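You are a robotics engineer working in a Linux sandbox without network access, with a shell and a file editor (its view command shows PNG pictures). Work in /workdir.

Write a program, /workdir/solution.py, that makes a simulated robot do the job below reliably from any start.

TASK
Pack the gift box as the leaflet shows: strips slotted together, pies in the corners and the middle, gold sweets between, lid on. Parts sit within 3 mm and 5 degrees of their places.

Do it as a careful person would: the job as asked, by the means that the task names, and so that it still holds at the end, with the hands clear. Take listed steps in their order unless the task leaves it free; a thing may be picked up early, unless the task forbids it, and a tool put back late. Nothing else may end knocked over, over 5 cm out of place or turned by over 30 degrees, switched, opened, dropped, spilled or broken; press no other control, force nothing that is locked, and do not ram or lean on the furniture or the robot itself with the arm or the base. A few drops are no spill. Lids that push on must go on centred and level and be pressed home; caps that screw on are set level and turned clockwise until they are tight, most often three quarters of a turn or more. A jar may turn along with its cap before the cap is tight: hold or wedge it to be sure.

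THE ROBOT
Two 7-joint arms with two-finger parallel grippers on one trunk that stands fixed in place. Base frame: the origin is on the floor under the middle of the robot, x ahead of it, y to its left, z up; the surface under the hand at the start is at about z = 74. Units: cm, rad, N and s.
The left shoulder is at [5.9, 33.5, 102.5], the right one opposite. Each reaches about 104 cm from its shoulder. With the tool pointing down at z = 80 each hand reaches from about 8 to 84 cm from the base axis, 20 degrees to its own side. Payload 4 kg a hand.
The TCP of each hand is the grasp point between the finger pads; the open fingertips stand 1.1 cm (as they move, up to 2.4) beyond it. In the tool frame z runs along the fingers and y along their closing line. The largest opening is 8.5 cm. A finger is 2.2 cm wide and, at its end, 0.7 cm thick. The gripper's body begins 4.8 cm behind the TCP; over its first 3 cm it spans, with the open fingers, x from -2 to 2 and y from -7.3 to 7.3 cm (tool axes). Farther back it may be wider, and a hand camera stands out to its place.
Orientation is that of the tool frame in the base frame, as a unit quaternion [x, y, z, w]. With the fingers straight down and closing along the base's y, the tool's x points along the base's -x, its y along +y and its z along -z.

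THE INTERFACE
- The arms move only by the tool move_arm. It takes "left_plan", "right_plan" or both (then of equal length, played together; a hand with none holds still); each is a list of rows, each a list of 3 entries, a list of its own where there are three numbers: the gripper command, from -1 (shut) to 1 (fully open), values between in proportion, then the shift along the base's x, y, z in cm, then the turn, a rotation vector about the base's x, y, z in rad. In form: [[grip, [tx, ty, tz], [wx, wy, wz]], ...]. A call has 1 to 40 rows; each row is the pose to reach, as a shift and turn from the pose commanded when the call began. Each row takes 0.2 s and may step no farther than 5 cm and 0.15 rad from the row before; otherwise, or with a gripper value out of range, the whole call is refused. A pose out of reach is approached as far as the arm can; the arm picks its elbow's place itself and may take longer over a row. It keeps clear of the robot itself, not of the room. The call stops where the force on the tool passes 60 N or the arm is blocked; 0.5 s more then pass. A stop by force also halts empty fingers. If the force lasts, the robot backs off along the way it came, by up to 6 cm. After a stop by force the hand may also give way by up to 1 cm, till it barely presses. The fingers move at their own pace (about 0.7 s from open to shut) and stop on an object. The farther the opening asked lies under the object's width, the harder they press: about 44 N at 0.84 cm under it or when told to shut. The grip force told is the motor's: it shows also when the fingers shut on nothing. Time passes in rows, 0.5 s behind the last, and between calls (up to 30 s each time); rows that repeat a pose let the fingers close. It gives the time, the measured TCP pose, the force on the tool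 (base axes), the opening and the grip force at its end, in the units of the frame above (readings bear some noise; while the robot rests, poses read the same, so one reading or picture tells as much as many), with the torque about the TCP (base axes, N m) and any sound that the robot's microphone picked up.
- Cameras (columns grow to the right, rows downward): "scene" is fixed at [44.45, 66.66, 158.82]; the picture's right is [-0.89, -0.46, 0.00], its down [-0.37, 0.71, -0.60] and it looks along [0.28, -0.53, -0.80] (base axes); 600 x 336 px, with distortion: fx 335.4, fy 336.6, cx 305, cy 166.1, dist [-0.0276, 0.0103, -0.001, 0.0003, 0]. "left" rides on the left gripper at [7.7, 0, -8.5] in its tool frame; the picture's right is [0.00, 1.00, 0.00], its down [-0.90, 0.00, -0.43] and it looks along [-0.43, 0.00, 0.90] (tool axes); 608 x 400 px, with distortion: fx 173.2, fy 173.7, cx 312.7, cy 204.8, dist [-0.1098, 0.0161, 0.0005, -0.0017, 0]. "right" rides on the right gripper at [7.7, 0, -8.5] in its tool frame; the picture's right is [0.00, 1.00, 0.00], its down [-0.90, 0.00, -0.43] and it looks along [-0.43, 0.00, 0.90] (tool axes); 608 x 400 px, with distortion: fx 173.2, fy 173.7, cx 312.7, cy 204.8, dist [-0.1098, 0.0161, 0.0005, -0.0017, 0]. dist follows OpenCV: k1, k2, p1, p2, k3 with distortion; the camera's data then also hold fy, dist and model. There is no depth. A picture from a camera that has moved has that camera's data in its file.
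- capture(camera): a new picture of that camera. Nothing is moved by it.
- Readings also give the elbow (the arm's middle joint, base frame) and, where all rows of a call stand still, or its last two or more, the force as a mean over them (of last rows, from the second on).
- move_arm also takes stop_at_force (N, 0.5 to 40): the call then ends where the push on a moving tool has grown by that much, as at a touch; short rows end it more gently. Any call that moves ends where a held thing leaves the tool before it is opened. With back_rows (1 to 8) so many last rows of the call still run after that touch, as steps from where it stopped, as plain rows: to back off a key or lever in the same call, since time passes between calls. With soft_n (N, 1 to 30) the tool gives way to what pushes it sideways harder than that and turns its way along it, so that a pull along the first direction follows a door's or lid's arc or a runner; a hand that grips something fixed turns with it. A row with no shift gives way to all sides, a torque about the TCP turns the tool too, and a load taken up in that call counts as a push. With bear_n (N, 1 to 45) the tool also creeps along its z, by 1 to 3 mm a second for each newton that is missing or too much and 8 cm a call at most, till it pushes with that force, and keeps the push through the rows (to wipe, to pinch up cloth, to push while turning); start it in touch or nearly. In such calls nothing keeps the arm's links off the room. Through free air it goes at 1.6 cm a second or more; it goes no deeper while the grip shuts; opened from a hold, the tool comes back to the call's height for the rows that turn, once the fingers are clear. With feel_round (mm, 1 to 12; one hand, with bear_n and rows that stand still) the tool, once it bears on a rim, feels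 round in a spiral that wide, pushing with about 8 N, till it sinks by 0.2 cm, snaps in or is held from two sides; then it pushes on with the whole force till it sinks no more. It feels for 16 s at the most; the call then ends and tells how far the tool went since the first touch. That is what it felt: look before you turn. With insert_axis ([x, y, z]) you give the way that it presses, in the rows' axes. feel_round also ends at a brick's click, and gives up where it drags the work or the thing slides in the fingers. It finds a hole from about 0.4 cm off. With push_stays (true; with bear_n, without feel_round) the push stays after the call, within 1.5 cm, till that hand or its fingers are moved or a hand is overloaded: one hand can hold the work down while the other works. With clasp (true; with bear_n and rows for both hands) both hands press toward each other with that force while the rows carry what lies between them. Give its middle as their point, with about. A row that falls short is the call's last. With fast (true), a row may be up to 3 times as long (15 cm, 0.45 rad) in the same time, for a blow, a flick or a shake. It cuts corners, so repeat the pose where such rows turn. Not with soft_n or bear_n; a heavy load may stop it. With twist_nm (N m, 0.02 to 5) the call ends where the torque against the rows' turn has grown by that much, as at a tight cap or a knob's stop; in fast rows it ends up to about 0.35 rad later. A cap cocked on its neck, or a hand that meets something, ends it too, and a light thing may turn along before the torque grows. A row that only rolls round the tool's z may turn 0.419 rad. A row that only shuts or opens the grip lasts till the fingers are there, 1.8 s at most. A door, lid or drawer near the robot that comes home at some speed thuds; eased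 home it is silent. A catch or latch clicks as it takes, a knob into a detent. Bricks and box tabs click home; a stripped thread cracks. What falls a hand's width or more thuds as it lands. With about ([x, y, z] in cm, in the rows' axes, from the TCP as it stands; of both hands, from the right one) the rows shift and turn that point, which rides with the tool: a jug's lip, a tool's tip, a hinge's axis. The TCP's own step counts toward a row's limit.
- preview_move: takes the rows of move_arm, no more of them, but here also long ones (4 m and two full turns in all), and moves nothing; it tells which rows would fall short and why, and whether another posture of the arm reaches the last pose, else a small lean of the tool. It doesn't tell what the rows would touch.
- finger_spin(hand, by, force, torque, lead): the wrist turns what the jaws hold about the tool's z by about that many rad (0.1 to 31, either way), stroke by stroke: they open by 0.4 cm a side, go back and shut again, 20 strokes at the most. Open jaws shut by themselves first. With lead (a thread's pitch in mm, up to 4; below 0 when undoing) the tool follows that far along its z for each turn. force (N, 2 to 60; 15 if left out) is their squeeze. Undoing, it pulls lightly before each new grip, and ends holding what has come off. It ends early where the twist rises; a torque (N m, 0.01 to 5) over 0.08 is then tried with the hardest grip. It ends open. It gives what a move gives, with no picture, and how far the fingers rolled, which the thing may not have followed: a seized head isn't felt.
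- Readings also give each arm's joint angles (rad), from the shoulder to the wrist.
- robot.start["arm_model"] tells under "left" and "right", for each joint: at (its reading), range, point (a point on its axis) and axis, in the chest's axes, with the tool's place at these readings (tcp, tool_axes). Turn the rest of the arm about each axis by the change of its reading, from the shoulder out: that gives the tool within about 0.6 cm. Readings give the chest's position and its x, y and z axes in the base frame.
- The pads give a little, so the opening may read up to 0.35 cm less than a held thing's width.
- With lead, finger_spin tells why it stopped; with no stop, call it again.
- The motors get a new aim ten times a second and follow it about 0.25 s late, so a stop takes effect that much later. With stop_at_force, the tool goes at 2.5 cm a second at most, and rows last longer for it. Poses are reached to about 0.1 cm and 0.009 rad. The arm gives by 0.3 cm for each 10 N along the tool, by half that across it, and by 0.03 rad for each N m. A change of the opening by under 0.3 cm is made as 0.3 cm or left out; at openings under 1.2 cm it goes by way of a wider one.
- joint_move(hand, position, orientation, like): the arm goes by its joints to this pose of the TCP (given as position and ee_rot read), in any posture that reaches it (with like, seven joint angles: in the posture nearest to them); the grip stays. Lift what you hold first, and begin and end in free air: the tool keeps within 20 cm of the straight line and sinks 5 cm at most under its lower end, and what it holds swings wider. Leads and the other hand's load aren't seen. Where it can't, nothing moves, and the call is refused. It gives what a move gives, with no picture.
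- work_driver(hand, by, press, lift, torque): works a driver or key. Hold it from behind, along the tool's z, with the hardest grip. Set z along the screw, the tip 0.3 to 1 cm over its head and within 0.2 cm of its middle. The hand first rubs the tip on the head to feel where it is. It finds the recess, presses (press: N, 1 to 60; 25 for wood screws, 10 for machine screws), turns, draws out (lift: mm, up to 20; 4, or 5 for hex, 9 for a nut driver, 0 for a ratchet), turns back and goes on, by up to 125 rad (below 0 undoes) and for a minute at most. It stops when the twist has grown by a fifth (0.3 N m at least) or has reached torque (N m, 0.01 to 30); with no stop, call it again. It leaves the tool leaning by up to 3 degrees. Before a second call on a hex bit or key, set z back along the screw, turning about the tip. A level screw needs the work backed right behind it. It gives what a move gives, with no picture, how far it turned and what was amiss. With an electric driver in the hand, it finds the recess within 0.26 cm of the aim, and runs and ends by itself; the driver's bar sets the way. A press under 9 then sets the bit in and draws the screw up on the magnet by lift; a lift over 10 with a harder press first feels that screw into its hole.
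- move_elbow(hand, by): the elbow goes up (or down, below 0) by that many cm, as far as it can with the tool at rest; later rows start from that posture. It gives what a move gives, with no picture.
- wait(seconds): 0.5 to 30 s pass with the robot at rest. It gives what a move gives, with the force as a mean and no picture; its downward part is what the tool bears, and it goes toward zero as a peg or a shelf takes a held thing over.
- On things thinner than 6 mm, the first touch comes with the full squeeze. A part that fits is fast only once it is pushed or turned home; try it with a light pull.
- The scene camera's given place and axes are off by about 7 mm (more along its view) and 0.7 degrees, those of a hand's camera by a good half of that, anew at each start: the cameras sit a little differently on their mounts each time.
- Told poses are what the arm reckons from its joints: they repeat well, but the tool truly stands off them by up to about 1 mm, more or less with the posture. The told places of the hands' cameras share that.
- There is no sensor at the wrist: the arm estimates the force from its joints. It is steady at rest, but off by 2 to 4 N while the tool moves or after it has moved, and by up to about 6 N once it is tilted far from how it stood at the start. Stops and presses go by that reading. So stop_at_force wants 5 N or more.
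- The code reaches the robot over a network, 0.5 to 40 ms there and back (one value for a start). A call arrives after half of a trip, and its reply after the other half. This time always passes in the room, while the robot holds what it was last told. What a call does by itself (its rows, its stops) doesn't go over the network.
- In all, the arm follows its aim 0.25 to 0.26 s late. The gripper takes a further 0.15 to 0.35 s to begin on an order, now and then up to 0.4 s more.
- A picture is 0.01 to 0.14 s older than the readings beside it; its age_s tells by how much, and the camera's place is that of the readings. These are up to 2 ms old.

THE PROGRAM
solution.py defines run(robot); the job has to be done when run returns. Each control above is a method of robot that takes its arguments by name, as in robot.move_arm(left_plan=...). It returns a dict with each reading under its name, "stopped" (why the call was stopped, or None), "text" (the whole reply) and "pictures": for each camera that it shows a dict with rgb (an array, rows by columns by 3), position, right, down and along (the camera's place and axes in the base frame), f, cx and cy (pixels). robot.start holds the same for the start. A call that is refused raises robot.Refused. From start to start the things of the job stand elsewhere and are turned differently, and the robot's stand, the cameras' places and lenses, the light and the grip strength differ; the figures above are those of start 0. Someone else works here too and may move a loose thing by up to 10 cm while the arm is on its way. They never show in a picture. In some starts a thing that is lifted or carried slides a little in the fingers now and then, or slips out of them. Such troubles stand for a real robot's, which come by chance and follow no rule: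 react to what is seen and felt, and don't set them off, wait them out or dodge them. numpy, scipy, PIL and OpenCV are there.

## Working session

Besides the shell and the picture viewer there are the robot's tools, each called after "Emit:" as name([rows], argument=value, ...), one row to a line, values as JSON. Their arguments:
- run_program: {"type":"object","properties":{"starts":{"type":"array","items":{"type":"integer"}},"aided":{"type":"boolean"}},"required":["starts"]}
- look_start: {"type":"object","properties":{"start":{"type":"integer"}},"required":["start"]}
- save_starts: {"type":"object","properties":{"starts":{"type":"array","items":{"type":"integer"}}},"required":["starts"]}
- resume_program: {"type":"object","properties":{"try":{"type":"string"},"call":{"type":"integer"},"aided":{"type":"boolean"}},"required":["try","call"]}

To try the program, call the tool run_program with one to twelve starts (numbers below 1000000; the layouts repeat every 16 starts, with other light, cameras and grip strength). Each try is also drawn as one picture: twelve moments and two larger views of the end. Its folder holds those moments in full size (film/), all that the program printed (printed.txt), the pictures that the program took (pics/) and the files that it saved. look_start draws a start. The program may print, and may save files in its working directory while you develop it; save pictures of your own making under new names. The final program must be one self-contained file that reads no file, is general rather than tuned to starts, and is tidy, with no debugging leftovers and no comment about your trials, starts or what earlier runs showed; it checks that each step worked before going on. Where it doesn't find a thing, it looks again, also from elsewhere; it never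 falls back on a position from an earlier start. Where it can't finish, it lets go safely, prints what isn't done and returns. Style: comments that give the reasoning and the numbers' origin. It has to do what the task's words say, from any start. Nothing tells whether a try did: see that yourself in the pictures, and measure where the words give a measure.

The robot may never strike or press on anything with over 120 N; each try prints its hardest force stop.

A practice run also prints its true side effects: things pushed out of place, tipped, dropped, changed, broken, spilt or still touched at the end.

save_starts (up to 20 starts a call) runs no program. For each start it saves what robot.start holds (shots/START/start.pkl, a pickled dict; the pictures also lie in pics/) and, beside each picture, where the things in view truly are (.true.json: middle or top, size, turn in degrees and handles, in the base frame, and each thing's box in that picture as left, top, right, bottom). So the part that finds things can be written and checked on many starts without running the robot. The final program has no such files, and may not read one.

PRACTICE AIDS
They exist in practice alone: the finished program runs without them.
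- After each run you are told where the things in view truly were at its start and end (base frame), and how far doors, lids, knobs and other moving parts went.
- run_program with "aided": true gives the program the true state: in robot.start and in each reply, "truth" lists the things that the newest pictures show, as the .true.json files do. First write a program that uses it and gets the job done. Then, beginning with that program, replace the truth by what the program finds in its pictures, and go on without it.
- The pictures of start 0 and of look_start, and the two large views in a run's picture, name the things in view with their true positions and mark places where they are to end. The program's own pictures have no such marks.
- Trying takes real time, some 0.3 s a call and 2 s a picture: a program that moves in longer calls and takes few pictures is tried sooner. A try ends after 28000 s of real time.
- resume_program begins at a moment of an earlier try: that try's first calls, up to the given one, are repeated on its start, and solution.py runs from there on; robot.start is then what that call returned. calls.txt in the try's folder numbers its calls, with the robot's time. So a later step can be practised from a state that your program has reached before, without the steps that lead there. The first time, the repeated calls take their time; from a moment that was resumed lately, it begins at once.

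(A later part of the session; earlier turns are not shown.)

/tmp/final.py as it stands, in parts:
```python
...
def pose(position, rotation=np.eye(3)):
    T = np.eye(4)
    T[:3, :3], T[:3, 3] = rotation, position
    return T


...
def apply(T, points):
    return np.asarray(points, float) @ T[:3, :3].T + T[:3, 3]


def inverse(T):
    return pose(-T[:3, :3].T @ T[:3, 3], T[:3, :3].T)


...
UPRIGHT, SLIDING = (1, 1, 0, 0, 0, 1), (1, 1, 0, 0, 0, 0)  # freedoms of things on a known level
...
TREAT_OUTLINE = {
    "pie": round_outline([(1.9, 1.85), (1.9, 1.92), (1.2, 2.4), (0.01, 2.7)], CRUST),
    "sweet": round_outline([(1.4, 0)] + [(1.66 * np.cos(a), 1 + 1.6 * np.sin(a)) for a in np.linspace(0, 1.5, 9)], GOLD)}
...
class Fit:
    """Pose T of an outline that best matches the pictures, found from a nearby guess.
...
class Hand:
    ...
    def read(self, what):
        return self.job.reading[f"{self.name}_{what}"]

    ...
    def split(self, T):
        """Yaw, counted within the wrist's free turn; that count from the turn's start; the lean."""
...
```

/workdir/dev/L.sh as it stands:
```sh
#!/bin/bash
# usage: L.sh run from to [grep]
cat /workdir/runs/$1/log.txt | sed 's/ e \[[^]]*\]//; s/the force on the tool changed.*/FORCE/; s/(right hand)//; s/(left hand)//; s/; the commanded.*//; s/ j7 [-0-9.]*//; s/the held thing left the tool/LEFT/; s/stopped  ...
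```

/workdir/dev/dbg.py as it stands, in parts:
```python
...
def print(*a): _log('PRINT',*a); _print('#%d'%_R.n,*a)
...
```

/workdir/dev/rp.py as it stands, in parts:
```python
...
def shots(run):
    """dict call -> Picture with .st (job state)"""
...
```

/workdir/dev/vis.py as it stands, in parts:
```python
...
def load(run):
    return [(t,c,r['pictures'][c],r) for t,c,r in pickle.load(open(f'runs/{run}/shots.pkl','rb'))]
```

Emit:
run_program(starts=[32,35,43,45,33,34,36,37,38,39,40,42], aided=true)

```text
start 32: the program ran to its end; ended at 384 s after 255 calls; force stops 0; side effects: none; picture: runs/028_start32/film.png
truly, at the start (base frame, cm): 
truly, at the end (base frame, cm): wooden gift box middle [49.4, 10.1, 76.1], turned -89.0 degrees; slotted card strip middle [52.2, 10.2, 75.6], turned -89.0 degrees; slotted card strip middle [46.6, 10.1, 75.6], turned -89.0 degrees; slotted card strip middle [49.5, 7.3, 75.6], turned -179.0 degrees; slotted card strip middle [49.4, 12.9, 75.6], turned -179.0 degrees; little pie middle [55.1, 15.8, 75.9], turned -89.0 degrees; foil wrapped sweet middle [70.2, -19.5, 76.1], turned -51.0 degrees; little pie middle [43.7, 15.6, 75.9], turned -17.0 degrees; foil wrapped sweet middle [76.9, -4.8, 76.1], turned 23.0 degrees; little pie middle [49.5, 10.1, 75.9], turned 62.0 degrees; foil wrapped sweet middle [77.2, -12.0, 76.1], turned 97.0 degrees; little pie middle [55.2, 4.6, 75.9], turned 136.0 degrees; foil wrapped sweet middle [77.4, -19.2, 76.1], turned 171.0 degrees; little pie middle [43.9, 4.4, 75.9], turned -155.0 degrees; gift box lid middle [95.0, 30.4, 75.5], turned -73.0 degrees; slate board middle [70.0, -12.3, 74.4], turned -88.0 degrees
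#234 a sweet: the right arm fell short
#237 a sweet: the right arm fell short
#240 a sweet: the right arm fell short
#243 a sweet: the right arm fell short
#246 a sweet: the right arm fell short
#249 a sweet: the right arm fell short
#252 a sweet: the right arm fell short
#255 a sweet: the right arm fell short
#255 gave up on a sweet
#255 Not in place: lid (1), sweets (4)
calls 255 real 824

start 35: the program ran to its end; ended at 513 s after 356 calls; force stops 0; side effects: none; picture: runs/028_start35/film.png
truly, at the start (base frame, cm): wooden gift box middle [66.5, 8.4, 76.1], turned -89.0 degrees; slotted card strip middle [53.0, 31.6, 75.7], turned -86.0 degrees; slotted card strip middle [56.6, 31.8, 75.7], turned -86.0 degrees; slotted card strip middle [60.2, 32.1, 75.7], turned -86.0 degrees; slotted card strip middle [63.8, 32.3, 75.7], turned -86.0 degrees; little pie middle [59.9, -14.3, 76.2], turned -96.0 degrees; foil wrapped sweet middle [65.6, -29.4, 76.1], turned -59.0 degrees; little pie middle [59.2, -21.5, 76.2], turned -22.0 degrees; foil wrapped sweet middle [74.3, -15.8, 76.1], turned 15.0 degrees; little pie middle [58.5, -28.7, 76.2], turned 52.0 degrees; foil wrapped sweet middle [73.5, -23.0, 76.1], turned 89.0 degrees; little pie middle [67.1, -15.1, 76.2], turned 126.0 degrees; foil wrapped sweet middle [72.8, -30.1, 76.1], turned 163.0 degrees; little pie middle [66.4, -22.2, 76.2], turned -160.0 degrees; gift box lid middle [87.8, 26.5, 75.5], turned -99.0 degrees; strip rest middle [58.4, 32.0, 74.7], turned -86.0 degrees
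truly, at the end (base frame, cm): wooden gift box middle [55.7, 4.4, 76.1], turned -89.0 degrees; gift box lid middle [55.7, 4.3, 79.1], turned 91.0 degrees; strip rest middle [58.6, 32.0, 74.7], turned -86.0 degrees; slate board middle [66.4, -22.2, 74.4], turned -96.0 degrees
#356 The box is packed and closed.
calls 356 real 1142

start 43: the program ran to its end; ended at 482 s after 347 calls; force stops 0; side effects: none; picture: runs/028_start43/film.png
truly, at the start (base frame, cm): wooden gift box middle [64.8, -3.2, 76.1], turned -71.0 degrees; slotted card strip middle [57.3, 22.2, 75.7], turned -89.0 degrees; slotted card strip middle [60.9, 22.2, 75.7], turned -89.0 degrees; slotted card strip middle [64.5, 22.3, 75.7], turned -89.0 degrees; slotted card strip middle [68.1, 22.4, 75.7], turned -89.0 degrees; little pie middle [63.8, -26.9, 76.2], turned -99.0 degrees; foil wrapped sweet middle [68.6, -42.2, 76.1], turned -62.0 degrees; little pie middle [62.6, -34.0, 76.2], turned -25.0 degrees; foil wrapped sweet middle [78.0, -29.2, 76.1], turned 12.0 degrees; little pie middle [61.5, -41.1, 76.2], turned 49.0 degrees; foil wrapped sweet middle [76.8, -36.3, 76.1], turned 86.0 degrees; little pie middle [70.9, -28.0, 76.2], turned 123.0 degrees; foil wrapped sweet middle [75.7, -43.4, 76.1], turned 160.0 degrees; little pie middle [69.7, -35.1, 76.2], turned -163.0 degrees; gift box lid middle [82.5, 26.1, 75.5], turned -83.0 degrees; slate board middle [69.7, -35.1, 74.4], turned -99.0 degrees
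truly, at the end (base frame, cm): wooden gift box middle [59.5, -1.9, 76.1], turned -71.0 degrees; gift box lid middle [59.6, -1.9, 79.1], turned 109.0 degrees; strip rest middle [62.9, 22.3, 74.7], turned -89.0 degrees; slate board middle [69.7, -35.1, 74.4], turned -99.0 degrees
#347 The box is packed and closed.
calls 347 real 1025

start 45: the program ran to its end; ended at 536 s after 374 calls; force stops 0; side effects: none; picture: runs/028_start45/film.png
truly, at the start (base frame, cm): wooden gift box middle [65.8, 13.5, 76.1], turned -88.0 degrees; slotted card strip middle [55.8, 37.3, 75.7], turned -92.0 degrees; slotted card strip middle [59.4, 37.2, 75.7], turned -92.0 degrees; slotted card strip middle [63.0, 37.0, 75.7], turned -92.0 degrees; slotted card strip middle [66.6, 36.9, 75.7], turned -92.0 degrees; little pie middle [61.8, -6.9, 76.2], turned -94.0 degrees; foil wrapped sweet middle [67.9, -21.8, 76.1], turned -57.0 degrees; little pie middle [61.3, -14.1, 76.2], turned -20.0 degrees; foil wrapped sweet middle [76.1, -7.9, 76.1], turned 17.0 degrees; little pie middle [60.8, -21.3, 76.2], turned 54.0 degrees; foil wrapped sweet middle [75.6, -15.1, 76.1], turned 91.0 degrees; little pie middle [68.9, -7.4, 76.2], turned 128.0 degrees; foil wrapped sweet middle [75.1, -22.3, 76.1], turned 165.0 degrees; little pie middle [68.4, -14.6, 76.2], turned -158.0 degrees; gift box lid middle [87.2, 39.4, 75.5], turned -168.0 degrees; strip rest middle [61.2, 37.1, 74.7], turned -92.0 degrees
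truly, at the end (base frame, cm): wooden gift box middle [50.8, 8.0, 76.1], turned -88.0 degrees; gift box lid middle [50.8, 8.0, 79.1], turned 92.0 degrees; strip rest middle [61.1, 37.1, 74.7], turned -92.0 degrees; slate board middle [68.4, -14.6, 74.4], turned -94.0 degrees
#105 a strip: it has slipped out of the fingers
#374 The box is packed and closed.
calls 374 real 1187

start 33: the program ran to its end; ended at 477 s after 337 calls; force stops 0; side effects: none; picture: runs/028_start33/film.png
truly, at the start (base frame, cm): wooden gift box middle [59.3, -2.4, 76.1], turned -93.0 degrees; slotted card strip middle [50.3, 20.2, 75.7], turned -99.0 degrees; slotted card strip middle [53.8, 19.6, 75.7], turned -99.0 degrees; slotted card strip middle [57.4, 19.1, 75.7], turned -99.0 degrees; slotted card strip middle [61.0, 18.5, 75.7], turned -99.0 degrees; little pie middle [53.3, -24.4, 76.2], turned -84.0 degrees; foil wrapped sweet middle [61.9, -38.0, 76.1], turned -47.0 degrees; little pie middle [54.0, -31.6, 76.2], turned -10.0 degrees; foil wrapped sweet middle [67.6, -23.0, 76.1], turned 27.0 degrees; little pie middle [54.7, -38.7, 76.2], turned 64.0 degrees; foil wrapped sweet middle [68.3, -30.1, 76.1], turned 101.0 degrees; little pie middle [60.5, -23.7, 76.2], turned 138.0 degrees; foil wrapped sweet middle [69.1, -37.3, 76.1], turned 175.0 degrees; little pie middle [61.2, -30.9, 76.2], turned -148.0 degrees; gift box lid middle [78.0, 23.9, 75.5], turned -120.0 degrees; strip rest middle [55.6, 19.3, 74.7], turned -99.0 degrees
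truly, at the end (base frame, cm): wooden gift box middle [59.4, -2.4, 76.1], turned -93.0 degrees; gift box lid middle [59.4, -2.4, 79.1], turned 87.0 degrees; strip rest middle [55.7, 19.3, 74.7], turned -98.0 degrees; slate board middle [61.2, -30.9, 74.4], turned -84.0 degrees
#337 The box is packed and closed.
calls 337 real 1021

start 34: the program ran to its end; ended at 505 s after 360 calls; force stops 0; side effects: none; picture: runs/028_start34/film.png
truly, at the start (base frame, cm): wooden gift box middle [58.6, 1.3, 76.1], turned -113.0 degrees; slotted card strip middle [49.3, 31.5, 75.7], turned -119.0 degrees; slotted card strip middle [52.4, 29.8, 75.7], turned -119.0 degrees; slotted card strip middle [55.6, 28.0, 75.7], turned -119.0 degrees; slotted card strip middle [58.7, 26.3, 75.7], turned -119.0 degrees; little pie middle [56.1, -18.3, 76.2], turned -86.0 degrees; foil wrapped sweet middle [64.3, -32.2, 76.1], turned -49.0 degrees; little pie middle [56.6, -25.5, 76.2], turned -12.0 degrees; foil wrapped sweet middle [70.4, -17.3, 76.1], turned 25.0 degrees; little pie middle [57.1, -32.7, 76.2], turned 62.0 degrees; foil wrapped sweet middle [70.9, -24.5, 76.1], turned 99.0 degrees; little pie middle [63.3, -17.8, 76.2], turned 136.0 degrees; foil wrapped sweet middle [71.5, -31.7, 76.1], turned 173.0 degrees; little pie middle [63.8, -25.0, 76.2], turned -150.0 degrees; gift box lid middle [80.0, 30.0, 75.5], turned 72.0 degrees; slate board middle [63.8, -25.0, 74.4], turned -86.0 degrees
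truly, at the end (base frame, cm): wooden gift box middle [56.7, 1.4, 76.1], turned -113.0 degrees; gift box lid middle [56.7, 1.3, 79.1], turned -22.0 degrees; strip rest middle [54.0, 28.9, 74.7], turned -118.0 degrees; slate board middle [63.8, -25.0, 74.4], turned -86.0 degrees
#213 a pie: the pie is no longer where it was
#360 The box is packed and closed.
calls 360 real 1082

start 36: the program ran to its end; ended at 493 s after 352 calls; force stops 0; side effects: none; picture: runs/028_start36/film.png
truly, at the start (base frame, cm): wooden gift box middle [69.4, 7.6, 76.1], turned -108.0 degrees; slotted card strip middle [59.4, 30.2, 75.7], turned -75.0 degrees; slotted card strip middle [62.8, 31.1, 75.7], turned -75.0 degrees; slotted card strip middle [66.3, 32.1, 75.7], turned -75.0 degrees; slotted card strip middle [69.8, 33.0, 75.7], turned -75.0 degrees; little pie middle [55.2, -16.5, 76.2], turned -77.0 degrees; foil wrapped sweet middle [65.6, -28.8, 76.1], turned -40.0 degrees; little pie middle [56.9, -23.5, 76.2], turned -3.0 degrees; foil wrapped sweet middle [69.2, -13.2, 76.1], turned 34.0 degrees; little pie middle [58.6, -30.5, 76.2], turned 71.0 degrees; foil wrapped sweet middle [70.9, -20.2, 76.1], turned 108.0 degrees; little pie middle [62.2, -14.8, 76.2], turned 145.0 degrees; foil wrapped sweet middle [72.6, -27.2, 76.1], turned -178.0 degrees; little pie middle [63.9, -21.8, 76.2], turned -141.0 degrees; gift box lid middle [93.7, 33.5, 75.5], turned 165.0 degrees; slate board middle [63.9, -21.8, 74.4], turned -77.0 degrees
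truly, at the end (base frame, cm): wooden gift box middle [54.9, 3.7, 76.1], turned -108.0 degrees; gift box lid middle [54.9, 3.7, 79.1], turned 72.0 degrees; strip rest middle [64.4, 31.5, 74.7], turned -75.0 degrees; slate board middle [63.9, -21.8, 74.4], turned -77.0 degrees
#352 The box is packed and closed.
calls 352 real 1058

start 37: the program ran to its end; ended at 508 s after 360 calls; force stops 0; side effects: none; picture: runs/028_start37/film.png
truly, at the start (base frame, cm): wooden gift box middle [64.7, 6.3, 76.1], turned -102.0 degrees; slotted card strip middle [55.3, 28.6, 75.7], turned -96.0 degrees; slotted card strip middle [58.9, 28.2, 75.7], turned -96.0 degrees; slotted card strip middle [62.4, 27.8, 75.7], turned -96.0 degrees; slotted card strip middle [66.0, 27.4, 75.7], turned -96.0 degrees; little pie middle [55.7, -16.1, 76.2], turned -82.0 degrees; foil wrapped sweet middle [64.8, -29.4, 76.1], turned -45.0 degrees; little pie middle [56.7, -23.3, 76.2], turned -8.0 degrees; foil wrapped sweet middle [69.9, -14.1, 76.1], turned 29.0 degrees; little pie middle [57.7, -30.4, 76.2], turned 66.0 degrees; foil wrapped sweet middle [70.9, -21.3, 76.1], turned 103.0 degrees; little pie middle [62.8, -15.1, 76.2], turned 140.0 degrees; foil wrapped sweet middle [71.9, -28.4, 76.1], turned 177.0 degrees; little pie middle [63.8, -22.3, 76.2], turned -146.0 degrees; gift box lid middle [84.2, 32.1, 75.5], turned -86.0 degrees; slate board middle [63.8, -22.3, 74.4], turned -82.0 degrees
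truly, at the end (base frame, cm): wooden gift box middle [44.5, 8.2, 76.1], turned -102.0 degrees; gift box lid middle [44.6, 8.2, 79.1], turned 169.0 degrees; slate board middle [63.8, -22.3, 74.4], turned -82.0 degrees; strip rest middle [60.6, 28.0, 74.7], turned -98.0 degrees
#360 The box is packed and closed.
calls 360 real 1085

start 38: the program ran to its end; ended at 410 s after 262 calls; force stops 0; side effects: none; picture: runs/028_start38/film.png
truly, at the start (base frame, cm): wooden gift box middle [66.0, 16.2, 76.1], turned -91.0 degrees; slotted card strip middle [50.2, 33.9, 75.7], turned -71.0 degrees; slotted card strip middle [53.7, 35.1, 75.7], turned -71.0 degrees; slotted card strip middle [57.1, 36.2, 75.7], turned -71.0 degrees; slotted card strip middle [60.5, 37.4, 75.7], turned -71.0 degrees; little pie middle [60.6, -3.8, 76.2], turned -90.0 degrees; foil wrapped sweet middle [67.7, -18.2, 76.1], turned -53.0 degrees; little pie middle [60.5, -11.0, 76.2], turned -16.0 degrees; foil wrapped sweet middle [75.0, -3.9, 76.1], turned 21.0 degrees; little pie middle [60.5, -18.2, 76.2], turned 58.0 degrees; foil wrapped sweet middle [74.9, -11.1, 76.1], turned 95.0 degrees; little pie middle [67.8, -3.8, 76.2], turned 132.0 degrees; foil wrapped sweet middle [74.9, -18.3, 76.1], turned 169.0 degrees; little pie middle [67.7, -11.0, 76.2], turned -154.0 degrees; gift box lid middle [77.4, 43.4, 75.5], turned -116.0 degrees; slate board middle [67.7, -11.0, 74.4], turned -90.0 degrees
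truly, at the end (base frame, cm): wooden gift box middle [47.5, 11.3, 76.1], turned -91.0 degrees; slotted card strip middle [50.3, 11.3, 75.6], turned -91.0 degrees; slotted card strip middle [44.7, 11.4, 75.6], turned -91.0 degrees; slotted card strip middle [47.5, 8.5, 75.6], turned 179.0 degrees; slotted card strip middle [47.6, 14.1, 75.6], turned 179.0 degrees; little pie middle [53.1, 17.0, 75.9], turned -93.0 degrees; foil wrapped sweet middle [67.7, -18.2, 76.1], turned -53.0 degrees; little pie middle [41.8, 5.9, 75.9], turned -19.0 degrees; foil wrapped sweet middle [75.0, -3.9, 76.1], turned 21.0 degrees; little pie middle [42.1, 17.1, 75.9], turned 54.0 degrees; foil wrapped sweet middle [74.9, -11.1, 76.1], turned 95.0 degrees; little pie middle [53.0, 5.6, 75.9], turned 130.0 degrees; foil wrapped sweet middle [74.9, -18.3, 76.1], turned 169.0 degrees; little pie middle [47.7, 11.3, 75.9], turned -148.0 degrees; gift box lid middle [77.4, 43.4, 75.5], turned -116.0 degrees; slate board middle [67.7, -11.0, 74.4], turned -90.0 degrees
#164 a pie: the pie is no longer where it was
#241 a sweet: the right arm fell short
#244 a sweet: the right arm fell short
#247 a sweet: the right arm fell short
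#250 a sweet: the right arm fell short
#253 a sweet: the right arm fell short
#256 a sweet: the right arm fell short
#259 a sweet: the right arm fell short
#262 a sweet: the right arm fell short
#262 gave up on a sweet
#262 Not in place: lid (1), sweets (4)
calls 262 real 861

start 39: the program ran to its end; ended at 547 s after 369 calls; force stops 0; side effects: none; picture: runs/028_start39/film.png
truly, at the start (base frame, cm): wooden gift box middle [75.3, 5.2, 76.1], turned -98.0 degrees; slotted card strip middle [67.7, 32.0, 75.7], turned -90.0 degrees; slotted card strip middle [71.3, 32.0, 75.7], turned -90.0 degrees; slotted card strip middle [74.9, 32.0, 75.7], turned -90.0 degrees; slotted card strip middle [78.5, 32.0, 75.7], turned -90.0 degrees; little pie middle [62.3, -16.0, 76.2], turned -96.0 degrees; foil wrapped sweet middle [67.9, -31.0, 76.1], turned -59.0 degrees; little pie middle [61.5, -23.1, 76.2], turned -22.0 degrees; foil wrapped sweet middle [76.6, -17.5, 76.1], turned 15.0 degrees; little pie middle [60.8, -30.3, 76.2], turned 52.0 degrees; foil wrapped sweet middle [75.9, -24.7, 76.1], turned 89.0 degrees; little pie middle [69.5, -16.7, 76.2], turned 126.0 degrees; foil wrapped sweet middle [75.1, -31.8, 76.1], turned 163.0 degrees; little pie middle [68.7, -23.9, 76.2], turned -160.0 degrees; gift box lid middle [102.7, 24.4, 75.5], turned -128.0 degrees; slate board middle [68.7, -23.9, 74.4], turned -96.0 degrees
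truly, at the end (base frame, cm): wooden gift box middle [56.8, 1.9, 76.1], turned -98.0 degrees; gift box lid middle [56.7, 1.9, 79.1], turned 172.0 degrees; slate board middle [68.7, -23.9, 74.4], turned -96.0 degrees; strip rest middle [73.3, 32.0, 74.7], turned -89.0 degrees
#144 a pie: the pie is no longer where it was
#369 The box is packed and closed.
calls 369 real 1184

start 40: the program ran to its end; ended at 529 s after 376 calls; force stops 0; side effects: none; picture: runs/028_start40/film.png
truly, at the start (base frame, cm): wooden gift box middle [57.3, 5.0, 76.1], turned -97.0 degrees; slotted card strip middle [46.8, 29.4, 75.7], turned -80.0 degrees; slotted card strip middle [50.4, 30.0, 75.7], turned -80.0 degrees; slotted card strip middle [53.9, 30.7, 75.7], turned -80.0 degrees; slotted card strip middle [57.4, 31.3, 75.7], turned -80.0 degrees; little pie middle [50.0, -21.8, 76.2], turned -62.0 degrees; foil wrapped sweet middle [63.2, -31.0, 76.1], turned -25.0 degrees; little pie middle [53.4, -28.1, 76.2], turned 12.0 degrees; foil wrapped sweet middle [62.7, -14.9, 76.1], turned 49.0 degrees; little pie middle [56.9, -34.5, 76.2], turned 86.0 degrees; foil wrapped sweet middle [66.1, -21.3, 76.1], turned 123.0 degrees; little pie middle [56.3, -18.4, 76.2], turned 160.0 degrees; foil wrapped sweet middle [69.5, -27.6, 76.1], turned -163.0 degrees; little pie middle [59.8, -24.7, 76.2], turned -126.0 degrees; gift box lid middle [80.1, 29.9, 75.5], turned -90.0 degrees; slate board middle [59.8, -24.7, 74.4], turned -62.0 degrees
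truly, at the end (base frame, cm): wooden gift box middle [54.4, 4.5, 76.1], turned -97.0 degrees; gift box lid middle [54.5, 4.5, 79.1], turned 173.0 degrees; strip rest middle [52.2, 30.4, 74.7], turned -79.0 degrees; slate board middle [59.8, -24.7, 74.4], turned -62.0 degrees
#252 a sweet: the fingers missed the sweet
#376 The box is packed and closed.
calls 376 real 1107

start 42: the program ran to its end; ended at 563 s after 398 calls; force stops 0; side effects: none; picture: runs/028_start42/film.png
truly, at the start (base frame, cm): wooden gift box middle [69.6, 2.3, 76.1], turned -106.0 degrees; slotted card strip middle [56.5, 24.3, 75.7], turned -85.0 degrees; slotted card strip middle [60.1, 24.6, 75.7], turned -85.0 degrees; slotted card strip middle [63.7, 24.9, 75.7], turned -85.0 degrees; slotted card strip middle [67.2, 25.2, 75.7], turned -85.0 degrees; little pie middle [51.3, -20.2, 76.2], turned -69.0 degrees; foil wrapped sweet middle [63.2, -31.1, 76.1], turned -32.0 degrees; little pie middle [53.9, -26.9, 76.2], turned 5.0 degrees; foil wrapped sweet middle [64.8, -15.1, 76.1], turned 42.0 degrees; little pie middle [56.4, -33.7, 76.2], turned 79.0 degrees; foil wrapped sweet middle [67.3, -21.8, 76.1], turned 116.0 degrees; little pie middle [58.1, -17.7, 76.2], turned 153.0 degrees; foil wrapped sweet middle [69.9, -28.6, 76.1], turned -170.0 degrees; little pie middle [60.6, -24.4, 76.2], turned -133.0 degrees; gift box lid middle [87.8, 39.5, 75.5], turned 101.0 degrees; slate board middle [60.6, -24.4, 74.4], turned -69.0 degrees
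truly, at the end (base frame, cm): wooden gift box middle [55.6, 2.3, 76.1], turned -106.0 degrees; gift box lid middle [55.7, 2.3, 79.1], turned -16.0 degrees; slate board middle [60.6, -24.4, 74.4], turned -69.0 degrees; strip rest middle [61.8, 24.7, 74.7], turned -85.0 degrees
#135 a pie: it has slipped out of the fingers
#318 a sweet: the sweet is no longer where it was
#398 The box is packed and closed.
calls 398 real 1240
```

```bash
cd /workdir; python3 dev/res.py runs/028*; W=170 dev/L.sh 028_start32 224 238; W=170 dev/L.sh 028_start38 236 245
```

```text
028_start32: elbow y -30; pie peaks []; lid 
028_start33: true off max 0.16 tilt 0 n9; seen off max 0.10 share min 0.80; elbow y -34; pie peaks []; lid [0.,-0.02,0.02,0.28,0.09,-0.06,-0.]
028_start34: true off max 0.20 tilt 0 n9; seen off max 0.16 share min 0.88; elbow y -32; pie peaks [24]; lid [0.02,-0.01,-0.04,0.08,-0.03,-0.02,-0.02]
028_start35: true off max 0.13 tilt 0 n9; seen off max 0.10 share min 0.80; elbow y -29; pie peaks []; lid [0.02,0.01,-0.01,-0.07,0.07,0.,-0.11]
028_start36: true off max 0.16 tilt 0 n9; seen off max 0.14 share min 0.85; elbow y -31; pie peaks []; lid [0.02,-0.01,0.01,0.08,0.,-0.02,-0.08]
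028_start37: true off max 0.20 tilt 0 n9; seen off max 0.22 share min 0.85; elbow y -30; pie peaks []; lid [-0.01,-0.07,0.09,0.31,0.05,-0.14,-0.1]
028_start38: elbow y -29; pie peaks []; lid 
028_start39: true off max 0.20 tilt 0 n9; seen off max 0.14 share min 0.92; elbow y -30; pie peaks []; lid [0.03,0.,0.01,0.19,0.06,-0.07,-0.06]
028_start40: true off max 0.21 tilt 0 n9; seen off max 0.17 share min 0.88; elbow y -35; pie peaks []; lid [0.01,0.,0.01,0.06,0.06,-0.06,-0.16]
028_start42: true off max 0.19 tilt 0 n9; seen off max 0.19 share min 0.93; elbow y -34; pie peaks []; lid [-0.,0.01,0.04,-0.08,-0.04,-0.02,-0.06]
028_start43: true off max 0.27 tilt 0 n9; seen off max 0.17 share min 0.87; elbow y -34; pie peaks []; lid [0.03,0.05,-0.01,0.01,0.07,-0.09,-0.03]
028_start45: true off max 0.27 tilt 0 n9; seen off max 0.18 share min 0.85; elbow y -29; pie peaks []; lid [-0.,-0.02,0.01,-0.11,0.01,0.,-0.09]
   #224 t331 r 1 [0.04,-0.07,-0.01] -> [49.44,10.12,82.45] w3.68/3.73 g0.0 F [0.1,0.1,-0.3] 
   #225 t333 r 8 [-0.,-0.,-2.94] -> [49.38,10.15,79.51] w3.68/3.73 g0.2 F [-0.5,-1.,0.3] 
   #226 t334 r 1 [-0.01,0.01,-0.5] -> [49.42,10.17,78.99] w3.68/3.73 g0.6 F [-1.1,-2.,-1.2] 
   #227 t335 r 1 [0.,0.,0.] -> [49.42,10.17,78.99] w4.05/4.03 g0.1 F [-1.,-1.9,-1.] 
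   #228 t336 r 4 [0.,0.,4.] -> [49.42,10.15,83.03] w4.05/4.03 g0.1 F [-0.8,-1.9,-1.3] 
>> centre_treat #228
   #229 t338 r 3 [-3.62,3.46,-0.05] -> [45.77,13.58,82.94] w8.50/8.51 g0.1 F [-0.1,-2.,0.1] 
  FIT treat_in pie n58 s0.97 [49.49,10.17,74.46] step [0.07,0.02,,0.,-0.19] E [0.01,-0.07,0.09] tilt 0 
>> pick_treat #230
   #231 t339 r 3 [0.,0.,2.51] -> [45.79,13.55,85.44] w8.50/8.51 g0.0 F [-0.2,-1.4,1.] 
   #232 t342 r 14 [30.68,-16.3,2.51] -> [76.48,-2.74,87.91] w8.50/8.51 g0.0 F [-1.1,0.3,-1.] 
   #234 t346 r 21 [0.07,-2.11,-5.94] -> [76.34,-3.38,86.33] w4.90/4.91 g0.1 F [0.2,-1.9,-1.] 
PRINT a sweet: the right arm fell short
>> pick_treat #234
   #235 t348 r 7 [0.16,0.5,1.63] -> [76.53,-2.88,87.94] w8.50/8.51 g0.2 F [-0.8,-2.,-0.3] 
   #237 t351 r 21 [-0.04,-2.01,-5.94] -> [76.3,-3.38,86.19] w4.90/4.91 g0.0 F [0.1,-1.,-0.9] 
PRINT a sweet: the right arm fell short
>> pick_treat #237
   #238 t353 r 7 [0.13,0.44,1.77] -> [76.47,-3.07,88.03] w8.50/8.51 g0.1 F [-0.8,-0.4,0.1] 
   #236 t348 r 3 [-3.51,3.56,-0.06] -> [43.97,14.92,82.99] w8.50/8.52 g0.1 F [0.4,-2.,1.5] 
  FIT treat_in pie n60 s1.00 [47.68,11.33,74.45] step [0.15,-0.01,,0.,-0.03] E [0.02,-0.03,0.1] tilt 0 
>> pick_treat #237
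   #238 t349 r 2 [0.,0.,2.49] -> [43.94,14.9,85.43] w8.50/8.52 g0.0 F [-0.9,-1.,0.1] 
   #239 t353 r 14 [30.51,-16.87,2.51] -> [74.57,-1.96,87.95] w8.50/8.52 g0.1 F [-2.2,-0.4,1.3] 
   #241 t358 r 21 [0.16,-2.,-6.] -> [74.35,-2.95,85.03] w4.90/4.92 g0.1 F [-0.3,-0.8,0.7] 
PRINT a sweet: the right arm fell short
>> pick_treat #241
   #242 t360 r 11 [0.12,0.96,2.92] -> [74.46,-2.1,88.] w8.50/8.52 g0.0 F [-0.8,-0.2,0.5] 
   #244 t365 r 21 [0.18,-1.91,-6.01] -> [74.29,-3.01,84.98] w4.90/4.92 g0.0 F [0.2,-1.7,1.] 
PRINT a sweet: the right arm fell short
>> pick_treat #244
   #245 t368 r 11 [0.17,1.04,2.97] -> [74.49,-2.07,87.96] w8.50/8.52 g0.1 F [-1.4,0.4,0.8] 
```

```bash
cd /workdir && cat dev/rp.py; python3 - <<'E'
import pickle,numpy as np
for run,ks in (('028_start32',(232,234)),('028_start38',(239,241))):
    rec=pickle.load(open(f'runs/{run}/rec.pkl','rb'))
    for k in ks:
        n,kw,o=rec[k]; print(k,np.round(kw['right_plan'][-1][2],2),o['right_joint angles'],o['right_ee_rot'],o['right_elbow'])
    print([l for l in o['text'].split('\n') if not l.startswith(('left','right','chest','time'))])
am=rec[0][2]['arm_model']['right']; print({k:(v if k!='joints' else [j['range'] for j in v]) for k,v in am.items()} if isinstance(am,dict) else am)
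E
```

```text
# offline: replay a run with its own solution.py, collect pictures with the job's state
import sys,pickle,os,copy
exec(open('/workdir/dev/lib.py').read())
class Replay:
    class Refused(Exception): pass
    def __init__(s,run):
        s.rec=pickle.load(open(f'/workdir/runs/{run}/rec.pkl','rb')); s.i=0; s.start=s.dec(s.rec[0][2])
    def dec(s,o):
        o=dict(o); o['pictures']={c:dict(p,rgb=cv2.imdecode(p['rgb'],1)) for c,p in o['pictures'].items()}; return o
    def __getattr__(s,name):
        def call(**kw):
            s.i+=1
            if s.i>=len(s.rec): raise SystemExit
            n,k,o=s.rec[s.i]; assert n==name,(s.i,n,name); return s.dec(o)
        return call
def shots(run):
    """dict call -> Picture with .st (job state)"""
    f=f'/workdir/runs/{run}/looks.pkl'
    rec=pickle.load(open(f'/workdir/runs/{run}/rec.pkl','rb'))
    if not os.path.exists(f):
        ns={'__name__':'x'}; exec(open(f'/workdir/runs/{run}/solution.py').read(),ns); L={}; R=Replay(run); l0=ns['Job'].look
        def look(self,hand=None):
            p=l0(self,hand)
            L[R.i]=copy.deepcopy(dict(cam=p.camera,mount=p.mount,blocks=p.blocks,box=self.box,lid=self.lid,seated=self.seated,table=self.table,tool=hand and hand.tool,opening=hand and hand.opening,yellow=getattr(self,'yellow',None)))
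            return p
        ns['Job'].look=look; ns['_print']=lambda *a:None
        try: ns['run'](R)
        except SystemExit: pass
        pickle.dump(L,open(f,'wb'))
    L=pickle.load(open(f,'rb')); out={}
    for i,st in L.items():
        d=rec[i][2]['pictures'][st['cam']]; p=Picture(dict(d,rgb=cv2.imdecode(d['rgb'],1)),st['mount'],st['blocks']); p.st=st; p.camera=st['cam']; p.truth=rec[i][2].get('truth') or []; p.i=i; out[i]=p
    return out
232 [ 0.26 -0.13 -1.46] [0.593, 1.138, 0.747, 0.623, -0.723, 1.262, -2.409] [-0.435, 0.891, -0.008, 0.132] [38.19, -12.1, 119.69]
234 [-0.55 -0.1   2.19] [0.389, 1.346, 0.642, 0.049, -0.7, 1.62, -1.97] [-0.694, 0.716, 0.002, 0.075] [44.3, -18.0, 111.5]
[]
239 [ 0.25 -0.13 -1.41] [0.614, 1.08, 0.641, 0.728, -0.62, 1.197, -2.4] [-0.444, 0.886, -0.006, 0.13] [36.89, -12.0, 121.9]
241 [-0.5  -0.08  2.22] [0.405, 1.368, 0.623, 0.026, -0.665, 1.676, -1.515] [0.846, -0.531, 0.004, -0.044] [44.2, -17.39, 110.59]
[]
{'at': [0.00332, 0.36198, -0.66968, 1.49191, 0.22619, 1.36659, 2.45481], 'range': [[-3.05433, 3.05433], [-2.19911, 2.19911], [-3.05433, 3.05433], [0.03491, 2.53073], [-3.05433, 3.05433], [-2.04204, 2.04204], [-3.05433, 3.05433]], 'point': [[6.0, -33.0, -12.84], [6.0, -33.54, 0.0], [13.45, -34.15, 19.68], [20.53, -33.63, 39.49], [35.93, -20.18, 35.4], [43.94, -13.59, 33.25], [43.92, -13.58, 16.5]], 'axis': [[0.0, 0.0, 1.0], [-0.0032, 1.0, 0.0], [-0.3541, -0.0011, -0.9352], [-0.583, 0.7822, 0.2198], [-0.7569, -0.6212, 0.2031], [-0.6344, 0.773, 0.0002], [0.0004, 0.0001, 1.0]], 'slides': [False, False, False, False, False, False, False], 'tcp': [43.92, -13.58, 2.3], 'tool_axes': [[-1.0, -0.0004, 0.0004], [-0.0004, 1.0, -0.0001], [-0.0004, -0.0001, -1.0]]}
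```

```bash
cd /workdir && grep -n "g2[0-9]\.[0-9] " runs/028_start34/log.txt | grep "w3\.[5-8]" | cut -c1-150; W=150 dev/L.sh 028_start40 236 262 | head -50; python3 - <<'E'
exec(open('/workdir/dev/rp.py').read())
import glob
E={'pie':[],'sweet':[]}; S_={'pie':[],'sweet':[]}
for run in sorted(glob.glob('runs/028*')+glob.glob('runs/026*')):
    log=open(f'{run}/log.txt').read().split('\n'); S=shots(run[5:])
    ks=[int(l.split('#')[1]) for l in log if l.startswith('>> centre_treat')]
    for k in ks:
        p=S[min(j for j in S if j>k)]; B=Fit(box_outline,p.st['box'],[p],reach=.35).T
        tb=[t for t in p.truth if 'wooden' in t['name']]
        if not tb: continue
        c=apply(p.st['tool'],[5,0,0]); ts=[t for t in p.truth if 'pie' in t['name'] or 'sweet' in t['name']]
        t=min(ts,key=lambda t:np.linalg.norm(np.array(t['centre'][:2])-c[:2])); kind='pie' if 'pie' in t['name'] else 'sweet'
        q=apply(inverse(B),t['centre']); m=np.r_[np.round(q[:2]/5.634)*5.634,-3.7]
        f=Fit(TREAT_OUTLINE[kind],B@pose(m),[p],SLIDING,.9)
        est=(f.T[:3,3]-B[:3,3])[:2]; tru=(np.array(t['centre'])-tb[0]['centre'])[:2]; R=p.st['tool'][:2,:2]
        E[kind].append((tru-est)@R); S_[kind].append(np.r_[(f.T[:3,3]-apply(B,m))[:2]@R, abs(m[0])+abs(m[1])>8])
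for k in E: print(k,len(E[k]),'err',np.mean(E[k],0).round(3),np.std(E[k],0).round(3),'seen',np.mean(S_[k],0).round(3),np.std(S_[k],0).round(3), np.percentile(np.linalg.norm(np.array(S_[k])[:,:2],axis=1),[50,75,90,100]).round(2))
E
```

```text
202:   #145 t221 r 1 [0.,0.,0.] -> [62.95,-17.27,78.25] w3.68/3.37 g24.1 F [-0.7,0.7,2.8] j7 -1.27 e [38, -21, 128] 
   #236 t345 r 1 [-0.07,-0.03,-0.4] -> [66.16,-21.27,79.89] w4.90/4.92 g0.0 F [1.,0.6,1.] 
   #237 t347 r 7 [-0.,-0.,-2.6] -> [66.07,-21.26,77.25] w4.90/4.92 g0.1 F [2.2,0.2,0.4] 
   #238 t348 r 1 [0.,0.,0.] -> [66.07,-21.26,77.25] w3.31/3.33 g0.0 F [2.2,-0.1,0.7] 
   #242 t352 r 1 [0.,0.,0.] -> [66.07,-21.26,77.26] w4.05/4.00 g0.1 F [2.2,-0.1,0.5] 
   #243 t353 r 1 [0.,0.,0.] -> [66.07,-21.26,77.26] w3.26/3.33 g0.0 F [2.2,0.1,0.7] 
   #247 t357 r 1 [0.,0.,0.] -> [66.07,-21.26,77.26] w4.05/4.00 g0.0 F [2.1,0.1,0.5] 
   #248 t358 r 1 [0.,0.,0.] -> [66.07,-21.26,77.26] w3.21/3.20 g0.2 F [2.1,0.2,0.5] 
   #252 t362 r 1 [0.,0.,0.] -> [66.07,-21.26,77.26] w4.05/4.00 g0.0 F [2.,0.1,0.6] 
PRINT a sweet: the fingers missed the sweet
   #253 t363 r 1 [0.,0.,0.] -> [66.07,-21.26,77.26] w4.40/4.40 g0.0 F [2.1,-0.2,0.6] 
   #254 t365 r 5 [0.,0.,6.18] -> [66.05,-21.26,83.52] w4.40/4.40 g0.0 F [0.9,0.9,-1.2] 
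>> pick_treat #254
   #255 t366 r 2 [0.,0.,1.99] -> [66.05,-21.26,85.49] w8.50/8.47 g0.1 F [1.3,0.,-0.7] 
   #256 t370 r 17 [-0.75,9.28,2.5] -> [65.27,-12.01,87.98] w8.50/8.47 g0.0 F [1.2,-1.1,-1.] 
   #258 t376 r 18 [-2.59,-2.92,-6.] -> [62.75,-14.9,82.01] w4.90/4.88 g0.0 F [1.8,-0.3,-1.1] 
   #259 t376 r 2 [-0.01,-0.,-1.69] -> [62.75,-14.92,80.31] w4.90/4.88 g0.0 F [1.,0.1,0.1] 
  FIT pick_treat sweet n46 s0.77 [62.66,-14.93,74.78] step [0.06,0.01,,0.,0.15] E [0.04,0.03,0.02] tilt 0 
   #261 t377 r 1 [-0.07,-0.01,-0.4] -> [62.68,-14.94,79.87] w4.90/4.88 g0.2 F [1.1,-0.1,0.5] 
   #262 t379 r 7 [-0.,-0.,-2.59] -> [62.67,-14.95,77.34] w4.90/4.88 g0.1 F [1.7,-0.2,1.8] 
pie 71 err [0.025 0.002] [0.044 0.052] seen [ 0.038 -0.021  0.817] [0.049 0.067 0.387] [0.08 0.11 0.14 0.18]
sweet 52 err [0.001 0.015] [0.039 0.055] seen [ 0.006 -0.011  0.   ] [0.064 0.058 0.   ] [0.07 0.1  0.15 0.18]
```

```bash
cd /workdir && W=150 dev/L.sh 028_start40 230 236;  W=150 dev/L.sh 028_start40 262 268; grep -n "FIT pick_treat sweet" runs/028_start40/log.txt | cut -c1-150; W=150 dev/L.sh 028_start34 139 160; grep -h "firm" runs/028_start40/log.txt; grep -A6 ">> touch_floor" runs/028_start40/log.txt | cut -c1-140
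```

```text
   #230 t335 r 2 [0.,0.,2.5] -> [51.37,8.37,85.46] w8.50/8.53 g0.0 F [1.9,-0.2,-1.2] 
   #231 t338 r 13 [17.72,-26.86,2.51] -> [69.05,-18.53,87.92] w8.50/8.53 g0.0 F [0.9,1.1,-0.1] 
   #233 t343 r 18 [-2.92,-2.77,-5.98] -> [66.09,-21.25,81.96] w4.90/4.92 g0.0 F [1.6,0.5,0.5] 
   #234 t344 r 2 [0.01,-0.,-1.68] -> [66.1,-21.28,80.29] w4.90/4.92 g0.0 F [1.6,-0.1,0.6] 
  FIT pick_treat sweet n52 s0.87 [66.06,-21.29,74.78] step [0.07,0.05,,0.,0.15] E [0.04,-0.01,0.02] tilt 0 
   #236 t345 r 1 [-0.07,-0.03,-0.4] -> [66.16,-21.27,79.89] w4.90/4.92 g0.0 F [1.,0.6,1.] 
   #262 t379 r 7 [-0.,-0.,-2.59] -> [62.67,-14.95,77.34] w4.90/4.88 g0.1 F [1.7,-0.2,1.8] 
   #263 t380 r 1 [0.,0.,0.] -> [62.65,-14.87,77.36] w3.31/3.48 g5.1 F [1.7,-0.7,1.5] 
>> place_treat #266
   #267 t384 r 3 [0.,0.,4.46] -> [62.67,-14.89,81.77] w3.31/3.48 g4.7 F [1.,-0.1,-1.4] 
   #268 t387 r 8 [-2.59,18.74,-0.] -> [60.06,3.9,81.71] w3.31/3.48 g4.4 F [1.6,-0.7,-0.3] 
317:  FIT pick_treat sweet n52 s0.87 [66.06,-21.29,74.78] step [0.07,0.05,0.,0.,0.,0.,0.15] TRUE-est [0.04,-0.01,0.02] tilt 0 
346:  FIT pick_treat sweet n46 s0.77 [62.66,-14.93,74.78] step [0.06,0.01,0.,0.,0.,0.,0.15] TRUE-est [0.04,0.03,0.02] tilt 0 
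375:  FIT pick_treat sweet n47 s0.78 [57.32,-18.29,74.78] step [0.05,0.08,0.,0.,0.,0.,0.08] TRUE-est [-0.02,-0.11,0.02] tilt 0 
404:  FIT pick_treat sweet n50 s0.83 [69.53,-27.55,74.78] step [0.03,0.08,0.,0.,0.,0.,0.08] TRUE-est [-0.03,-0.05,0.02] tilt 0 
433:  FIT pick_treat sweet n51 s0.85 [63.22,-31.04,74.78] step [0.06,0.03,0.,0.,0.,0.,0.07] TRUE-est [-0.02,0.04,0.02] tilt 0 
   #139 t215 r 11 [-3.13,-2.36,-6.01] -> [63.01,-17.42,82.01] w4.90/4.92 g0.1 F [-0.2,0.6,1.7] 
   #140 t216 r 1 [-0.,0.02,-0.84] -> [62.99,-17.35,81.19] w4.90/4.92 g0.1 F [-0.4,1.,1.2] 
  FIT pick_treat pie n60 s1.00 [63.23,-17.82,74.81] step [0.08,-0.02,,0.,-0.07] E [0.07,0.02,0.04] tilt 0 
   #142 t217 r 1 [-0.01,0.08,-0.4] -> [62.91,-17.26,80.77] w4.90/4.92 g0.0 F [-1.9,1.3,2.1] 
   #143 t219 r 7 [-0.,-0.,-2.6] -> [62.95,-17.25,78.13] w4.90/4.92 g0.1 F [-0.8,-0.4,1.8] 
   #144 t220 r 1 [0.,0.,0.] -> [62.93,-17.26,78.1] w3.88/3.92 g0.1 F [-1.2,0.,1.8] 
   #145 t221 r 1 [0.,0.,0.] -> [62.95,-17.27,78.25] w3.68/3.37 g24.1 F [-0.7,0.7,2.8] 
>> place_treat #148
   #149 t225 r 3 [0.,0.,4.35] -> [62.94,-17.28,79.16] w3.68/3.74 g0.4 F [-0.7,1.6,0.7] @ 1 : LEFT
   #150 t226 r 3 [0.02,0.,3.37] -> [62.97,-17.29,82.5] w3.68/3.74 g0.2 F [-1.3,0.4,0.2] 
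   #151 t228 r 6 [-3.46,11.78,0.01] -> [59.49,-5.46,82.48] w3.68/3.74 g0.6 F [0.,-0.3,1.7] 
  INHAND little pie [0.67,0.05,1.98] tilt 0 turn 134.0
   #153 t229 r 1 [-0.06,0.02,0.01] -> [59.49,-5.45,82.56] w3.68/3.74 g0.5 F [0.,-0.2,1.4] 
   #154 t231 r 8 [-0.,-0.,-2.97] -> [59.47,-5.46,79.55] w3.68/3.74 g0.8 F [-2.1,1.4,0.9] 
   #155 t232 r 1 [-0.01,-0.01,-0.5] -> [59.43,-5.46,79.03] w3.68/3.74 g0.5 F [0.5,1.1,0.1] 
   #156 t233 r 1 [0.,0.,0.] -> [59.43,-5.46,79.03] w4.05/4.00 g0.1 F [0.4,1.1,0.1] 
   #157 t234 r 4 [0.,0.,4.] -> [59.49,-5.45,83.07] w4.05/4.00 g0.0 F [-1.,1.3,-1.7] 
>> centre_treat #157
   #158 t236 r 3 [-1.68,4.02,-0.05] -> [57.76,-1.4,83.06] w8.50/8.47 g0.0 F [-1.1,-1.1,1.5] 
  FIT treat_in pie n60 s1.00 [59.66,-6.1,74.51] step [-0.01,-0.06,,0.,-0.13] E [0.04,-0.,0.04] tilt 0 
>> pick_treat #159
   #160 t237 r 2 [0.,0.,2.49] -> [57.79,-1.46,85.5] w8.50/8.47 g0.1 F [-2.,0.,-0.7] 
>> touch_floor #18
   #19 t42 l 2 [0.,0.,2.49] -> [45.87,5.9,88.03] w2.50/2.52 g0.1 F [0.6,0.3,0.5] j7 0.92 e [28, 24, 137] 
   #20 t44 l 10 [-5.87,30.79,9.99] -> [39.98,36.65,97.95] w2.50/2.52 g0.1 F [0.1,0.8,0.7] j7 2.47 e [12, 41, 143] 
   #21 t47 r 11 [14.45,31.65,-12.8] -> [54.48,4.67,85.16] w0.00/0.00 g31.1 F [0.3,-1.,0.3] j7 -2.38 e [27, -6, 127] 
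   #22 capture right
   #23 t50 r 15 [-0.,-0.,-7.07] -> [54.49,4.65,78.13] w0.00/0.00 g31.2 F [2.4,1.1,0.7] j7 -2.35 e [28, -4, 124] 
   #24 t54 r 19 [-0.,-0.,-2.7] -> [54.46,4.6,76.9] w0.00/0.00 g31.3 F [1.8,1.5,2.] j7 -2.34 e [29, -4, 123] stopped in row 13 (right hand): 
```

```bash
cd /workdir && ls runs/028_start34; grep -il -E "dent|spoil|crush|squash" runs/*/*.txt runs/*/*.json 2>/dev/null | head; python3 - <<'E'
import pickle,glob,numpy as np
rec=pickle.load(open('runs/028_start34/rec.pkl','rb'))
for k in range(143,151):
    n,kw,o=rec[k]; print(k,n,o['right_position'],o['right_grip_width'],o['right_grasp_force'],o['stopped'])
# all pie pinches
for run in sorted(glob.glob('runs/028*')):
    rec=pickle.load(open(run+'/rec.pkl','rb')); s=[]
    for k,(n,kw,o) in enumerate(rec):
        if 'right_plan' in kw and abs((kw['right_plan'][-1][0]+1)*4.25-3.88)<.01: s.append(' '.join('%.2f/%.1f'%(r[2]['right_grip_width'],r[2]['right_grasp_force']) for r in rec[k:k+3]))
    print(run[-2:],' | '.join(s))
E
```

```text
calls.txt
film
film.png
log.txt
looks.pkl
pics
printed.txt
rec.pkl
solution.py
143 move_arm [62.95, -17.25, 78.13] 4.92 0.1 None
144 move_arm [62.93, -17.26, 78.1] 3.92 0.1 None
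145 move_arm [62.95, -17.27, 78.25] 3.37 24.1 None
146 wait [62.94, -17.25, 78.12] 3.74 0.7 None
147 wait [62.95, -17.25, 78.14] 3.74 0.8 None
148 wait [62.95, -17.25, 78.13] 3.74 0.7 None
149 move_arm [62.94, -17.28, 79.16] 3.74 0.4 stopped in row 1 (right hand): the held thing left the tool; the commanded pose is now the measured one
150 move_arm [62.97, -17.29, 82.5] 3.74 0.2 None
32 3.89/0.2 3.64/1.2 3.64/0.7 | 3.92/0.8 3.64/1.4 3.64/1.6 | 3.92/0.1 3.67/1.1 3.67/1.4 | 3.92/0.3 3.64/1.5 3.64/1.7 | 3.92/0.2 3.76/0.1 3.73/0.6
33 3.92/0.0 3.69/1.3 3.69/0.8 | 3.92/0.3 3.69/1.6 3.69/1.4 | 3.92/0.1 3.69/1.6 3.69/1.8 | 3.92/0.1 3.72/1.6 3.72/1.3 | 3.92/0.6 3.69/1.8 3.69/1.0
34 3.92/0.2 3.59/1.6 3.59/1.8 | 3.92/0.1 3.37/24.1 3.74/0.7 | 3.89/0.1 3.63/1.6 3.63/0.9 | 3.92/0.1 3.66/1.2 3.66/0.8 | 3.92/0.1 3.66/1.5 3.66/0.7
35 3.91/0.0 3.67/1.9 3.67/0.5 | 3.91/0.1 3.67/1.3 3.67/1.6 | 3.91/0.1 3.67/1.1 3.67/1.2 | 3.89/0.4 3.65/1.4 3.65/1.4 | 3.91/0.1 3.67/0.6 3.67/1.8
36 3.92/0.0 3.67/1.0 3.67/1.2 | 3.92/0.4 3.72/1.4 3.72/1.6 | 3.95/0.6 3.72/1.3 3.72/1.2 | 3.92/0.7 3.72/1.6 3.72/1.1 | 3.92/0.8 3.72/1.7 3.67/1.1
37 3.92/0.1 3.68/1.3 3.68/1.2 | 3.92/0.0 3.68/1.4 3.68/1.6 | 3.92/0.3 3.76/0.6 3.76/0.5 | 3.92/0.5 3.68/1.8 3.68/1.2 | 3.92/0.1 3.72/1.3 3.68/1.0
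38 3.93/0.1 3.72/1.5 3.69/1.4 | 3.87/0.4 3.69/1.3 3.69/1.8 | 3.93/0.1 3.69/1.4 3.69/1.1 | 3.93/0.8 3.69/1.8 3.69/0.9 | 3.93/0.4 3.72/1.4 3.72/1.2
39 3.92/0.0 3.68/1.0 3.68/1.0 | 3.92/0.5 3.68/1.0 3.68/1.4 | 3.92/0.1 3.68/1.5 3.68/1.0 | 3.92/0.4 3.60/2.3 3.60/1.9 | 3.96/0.3 3.64/2.1 3.64/1.8
40 3.92/0.2 3.67/1.2 3.67/0.8 | 3.92/0.2 3.65/0.6 3.67/1.3 | 3.92/0.1 3.67/1.0 3.67/1.0 | 3.92/0.4 3.67/0.8 3.65/1.1 | 3.92/0.0 3.67/1.6 3.67/1.2
42 3.92/0.4 3.72/1.6 3.68/0.7 | 3.92/0.4 3.68/1.2 3.68/1.4 | 3.92/0.1 3.72/0.6 3.77/1.2 | 3.96/0.2 3.72/1.3 3.72/0.9 | 3.92/0.0 3.72/1.7 3.72/1.0 | 3.92/0.1 3.77/1.0 3.77/0.7
43 3.92/0.2 3.67/1.9 3.67/1.7 | 3.92/0.1 3.71/1.8 3.71/1.3 | 3.92/0.3 3.67/1.8 3.67/1.5 | 3.92/0.6 3.71/1.8 3.71/0.9 | 3.92/0.0 3.71/1.1 3.71/1.2
45 3.92/0.5 3.73/1.8 3.67/1.4 | 3.92/0.5 3.73/1.6 3.67/1.5 | 3.92/0.2 3.73/1.5 3.67/1.8 | 3.92/0.1 3.73/1.3 3.67/1.1 | 3.92/0.1 3.73/1.5 3.73/1.3
```

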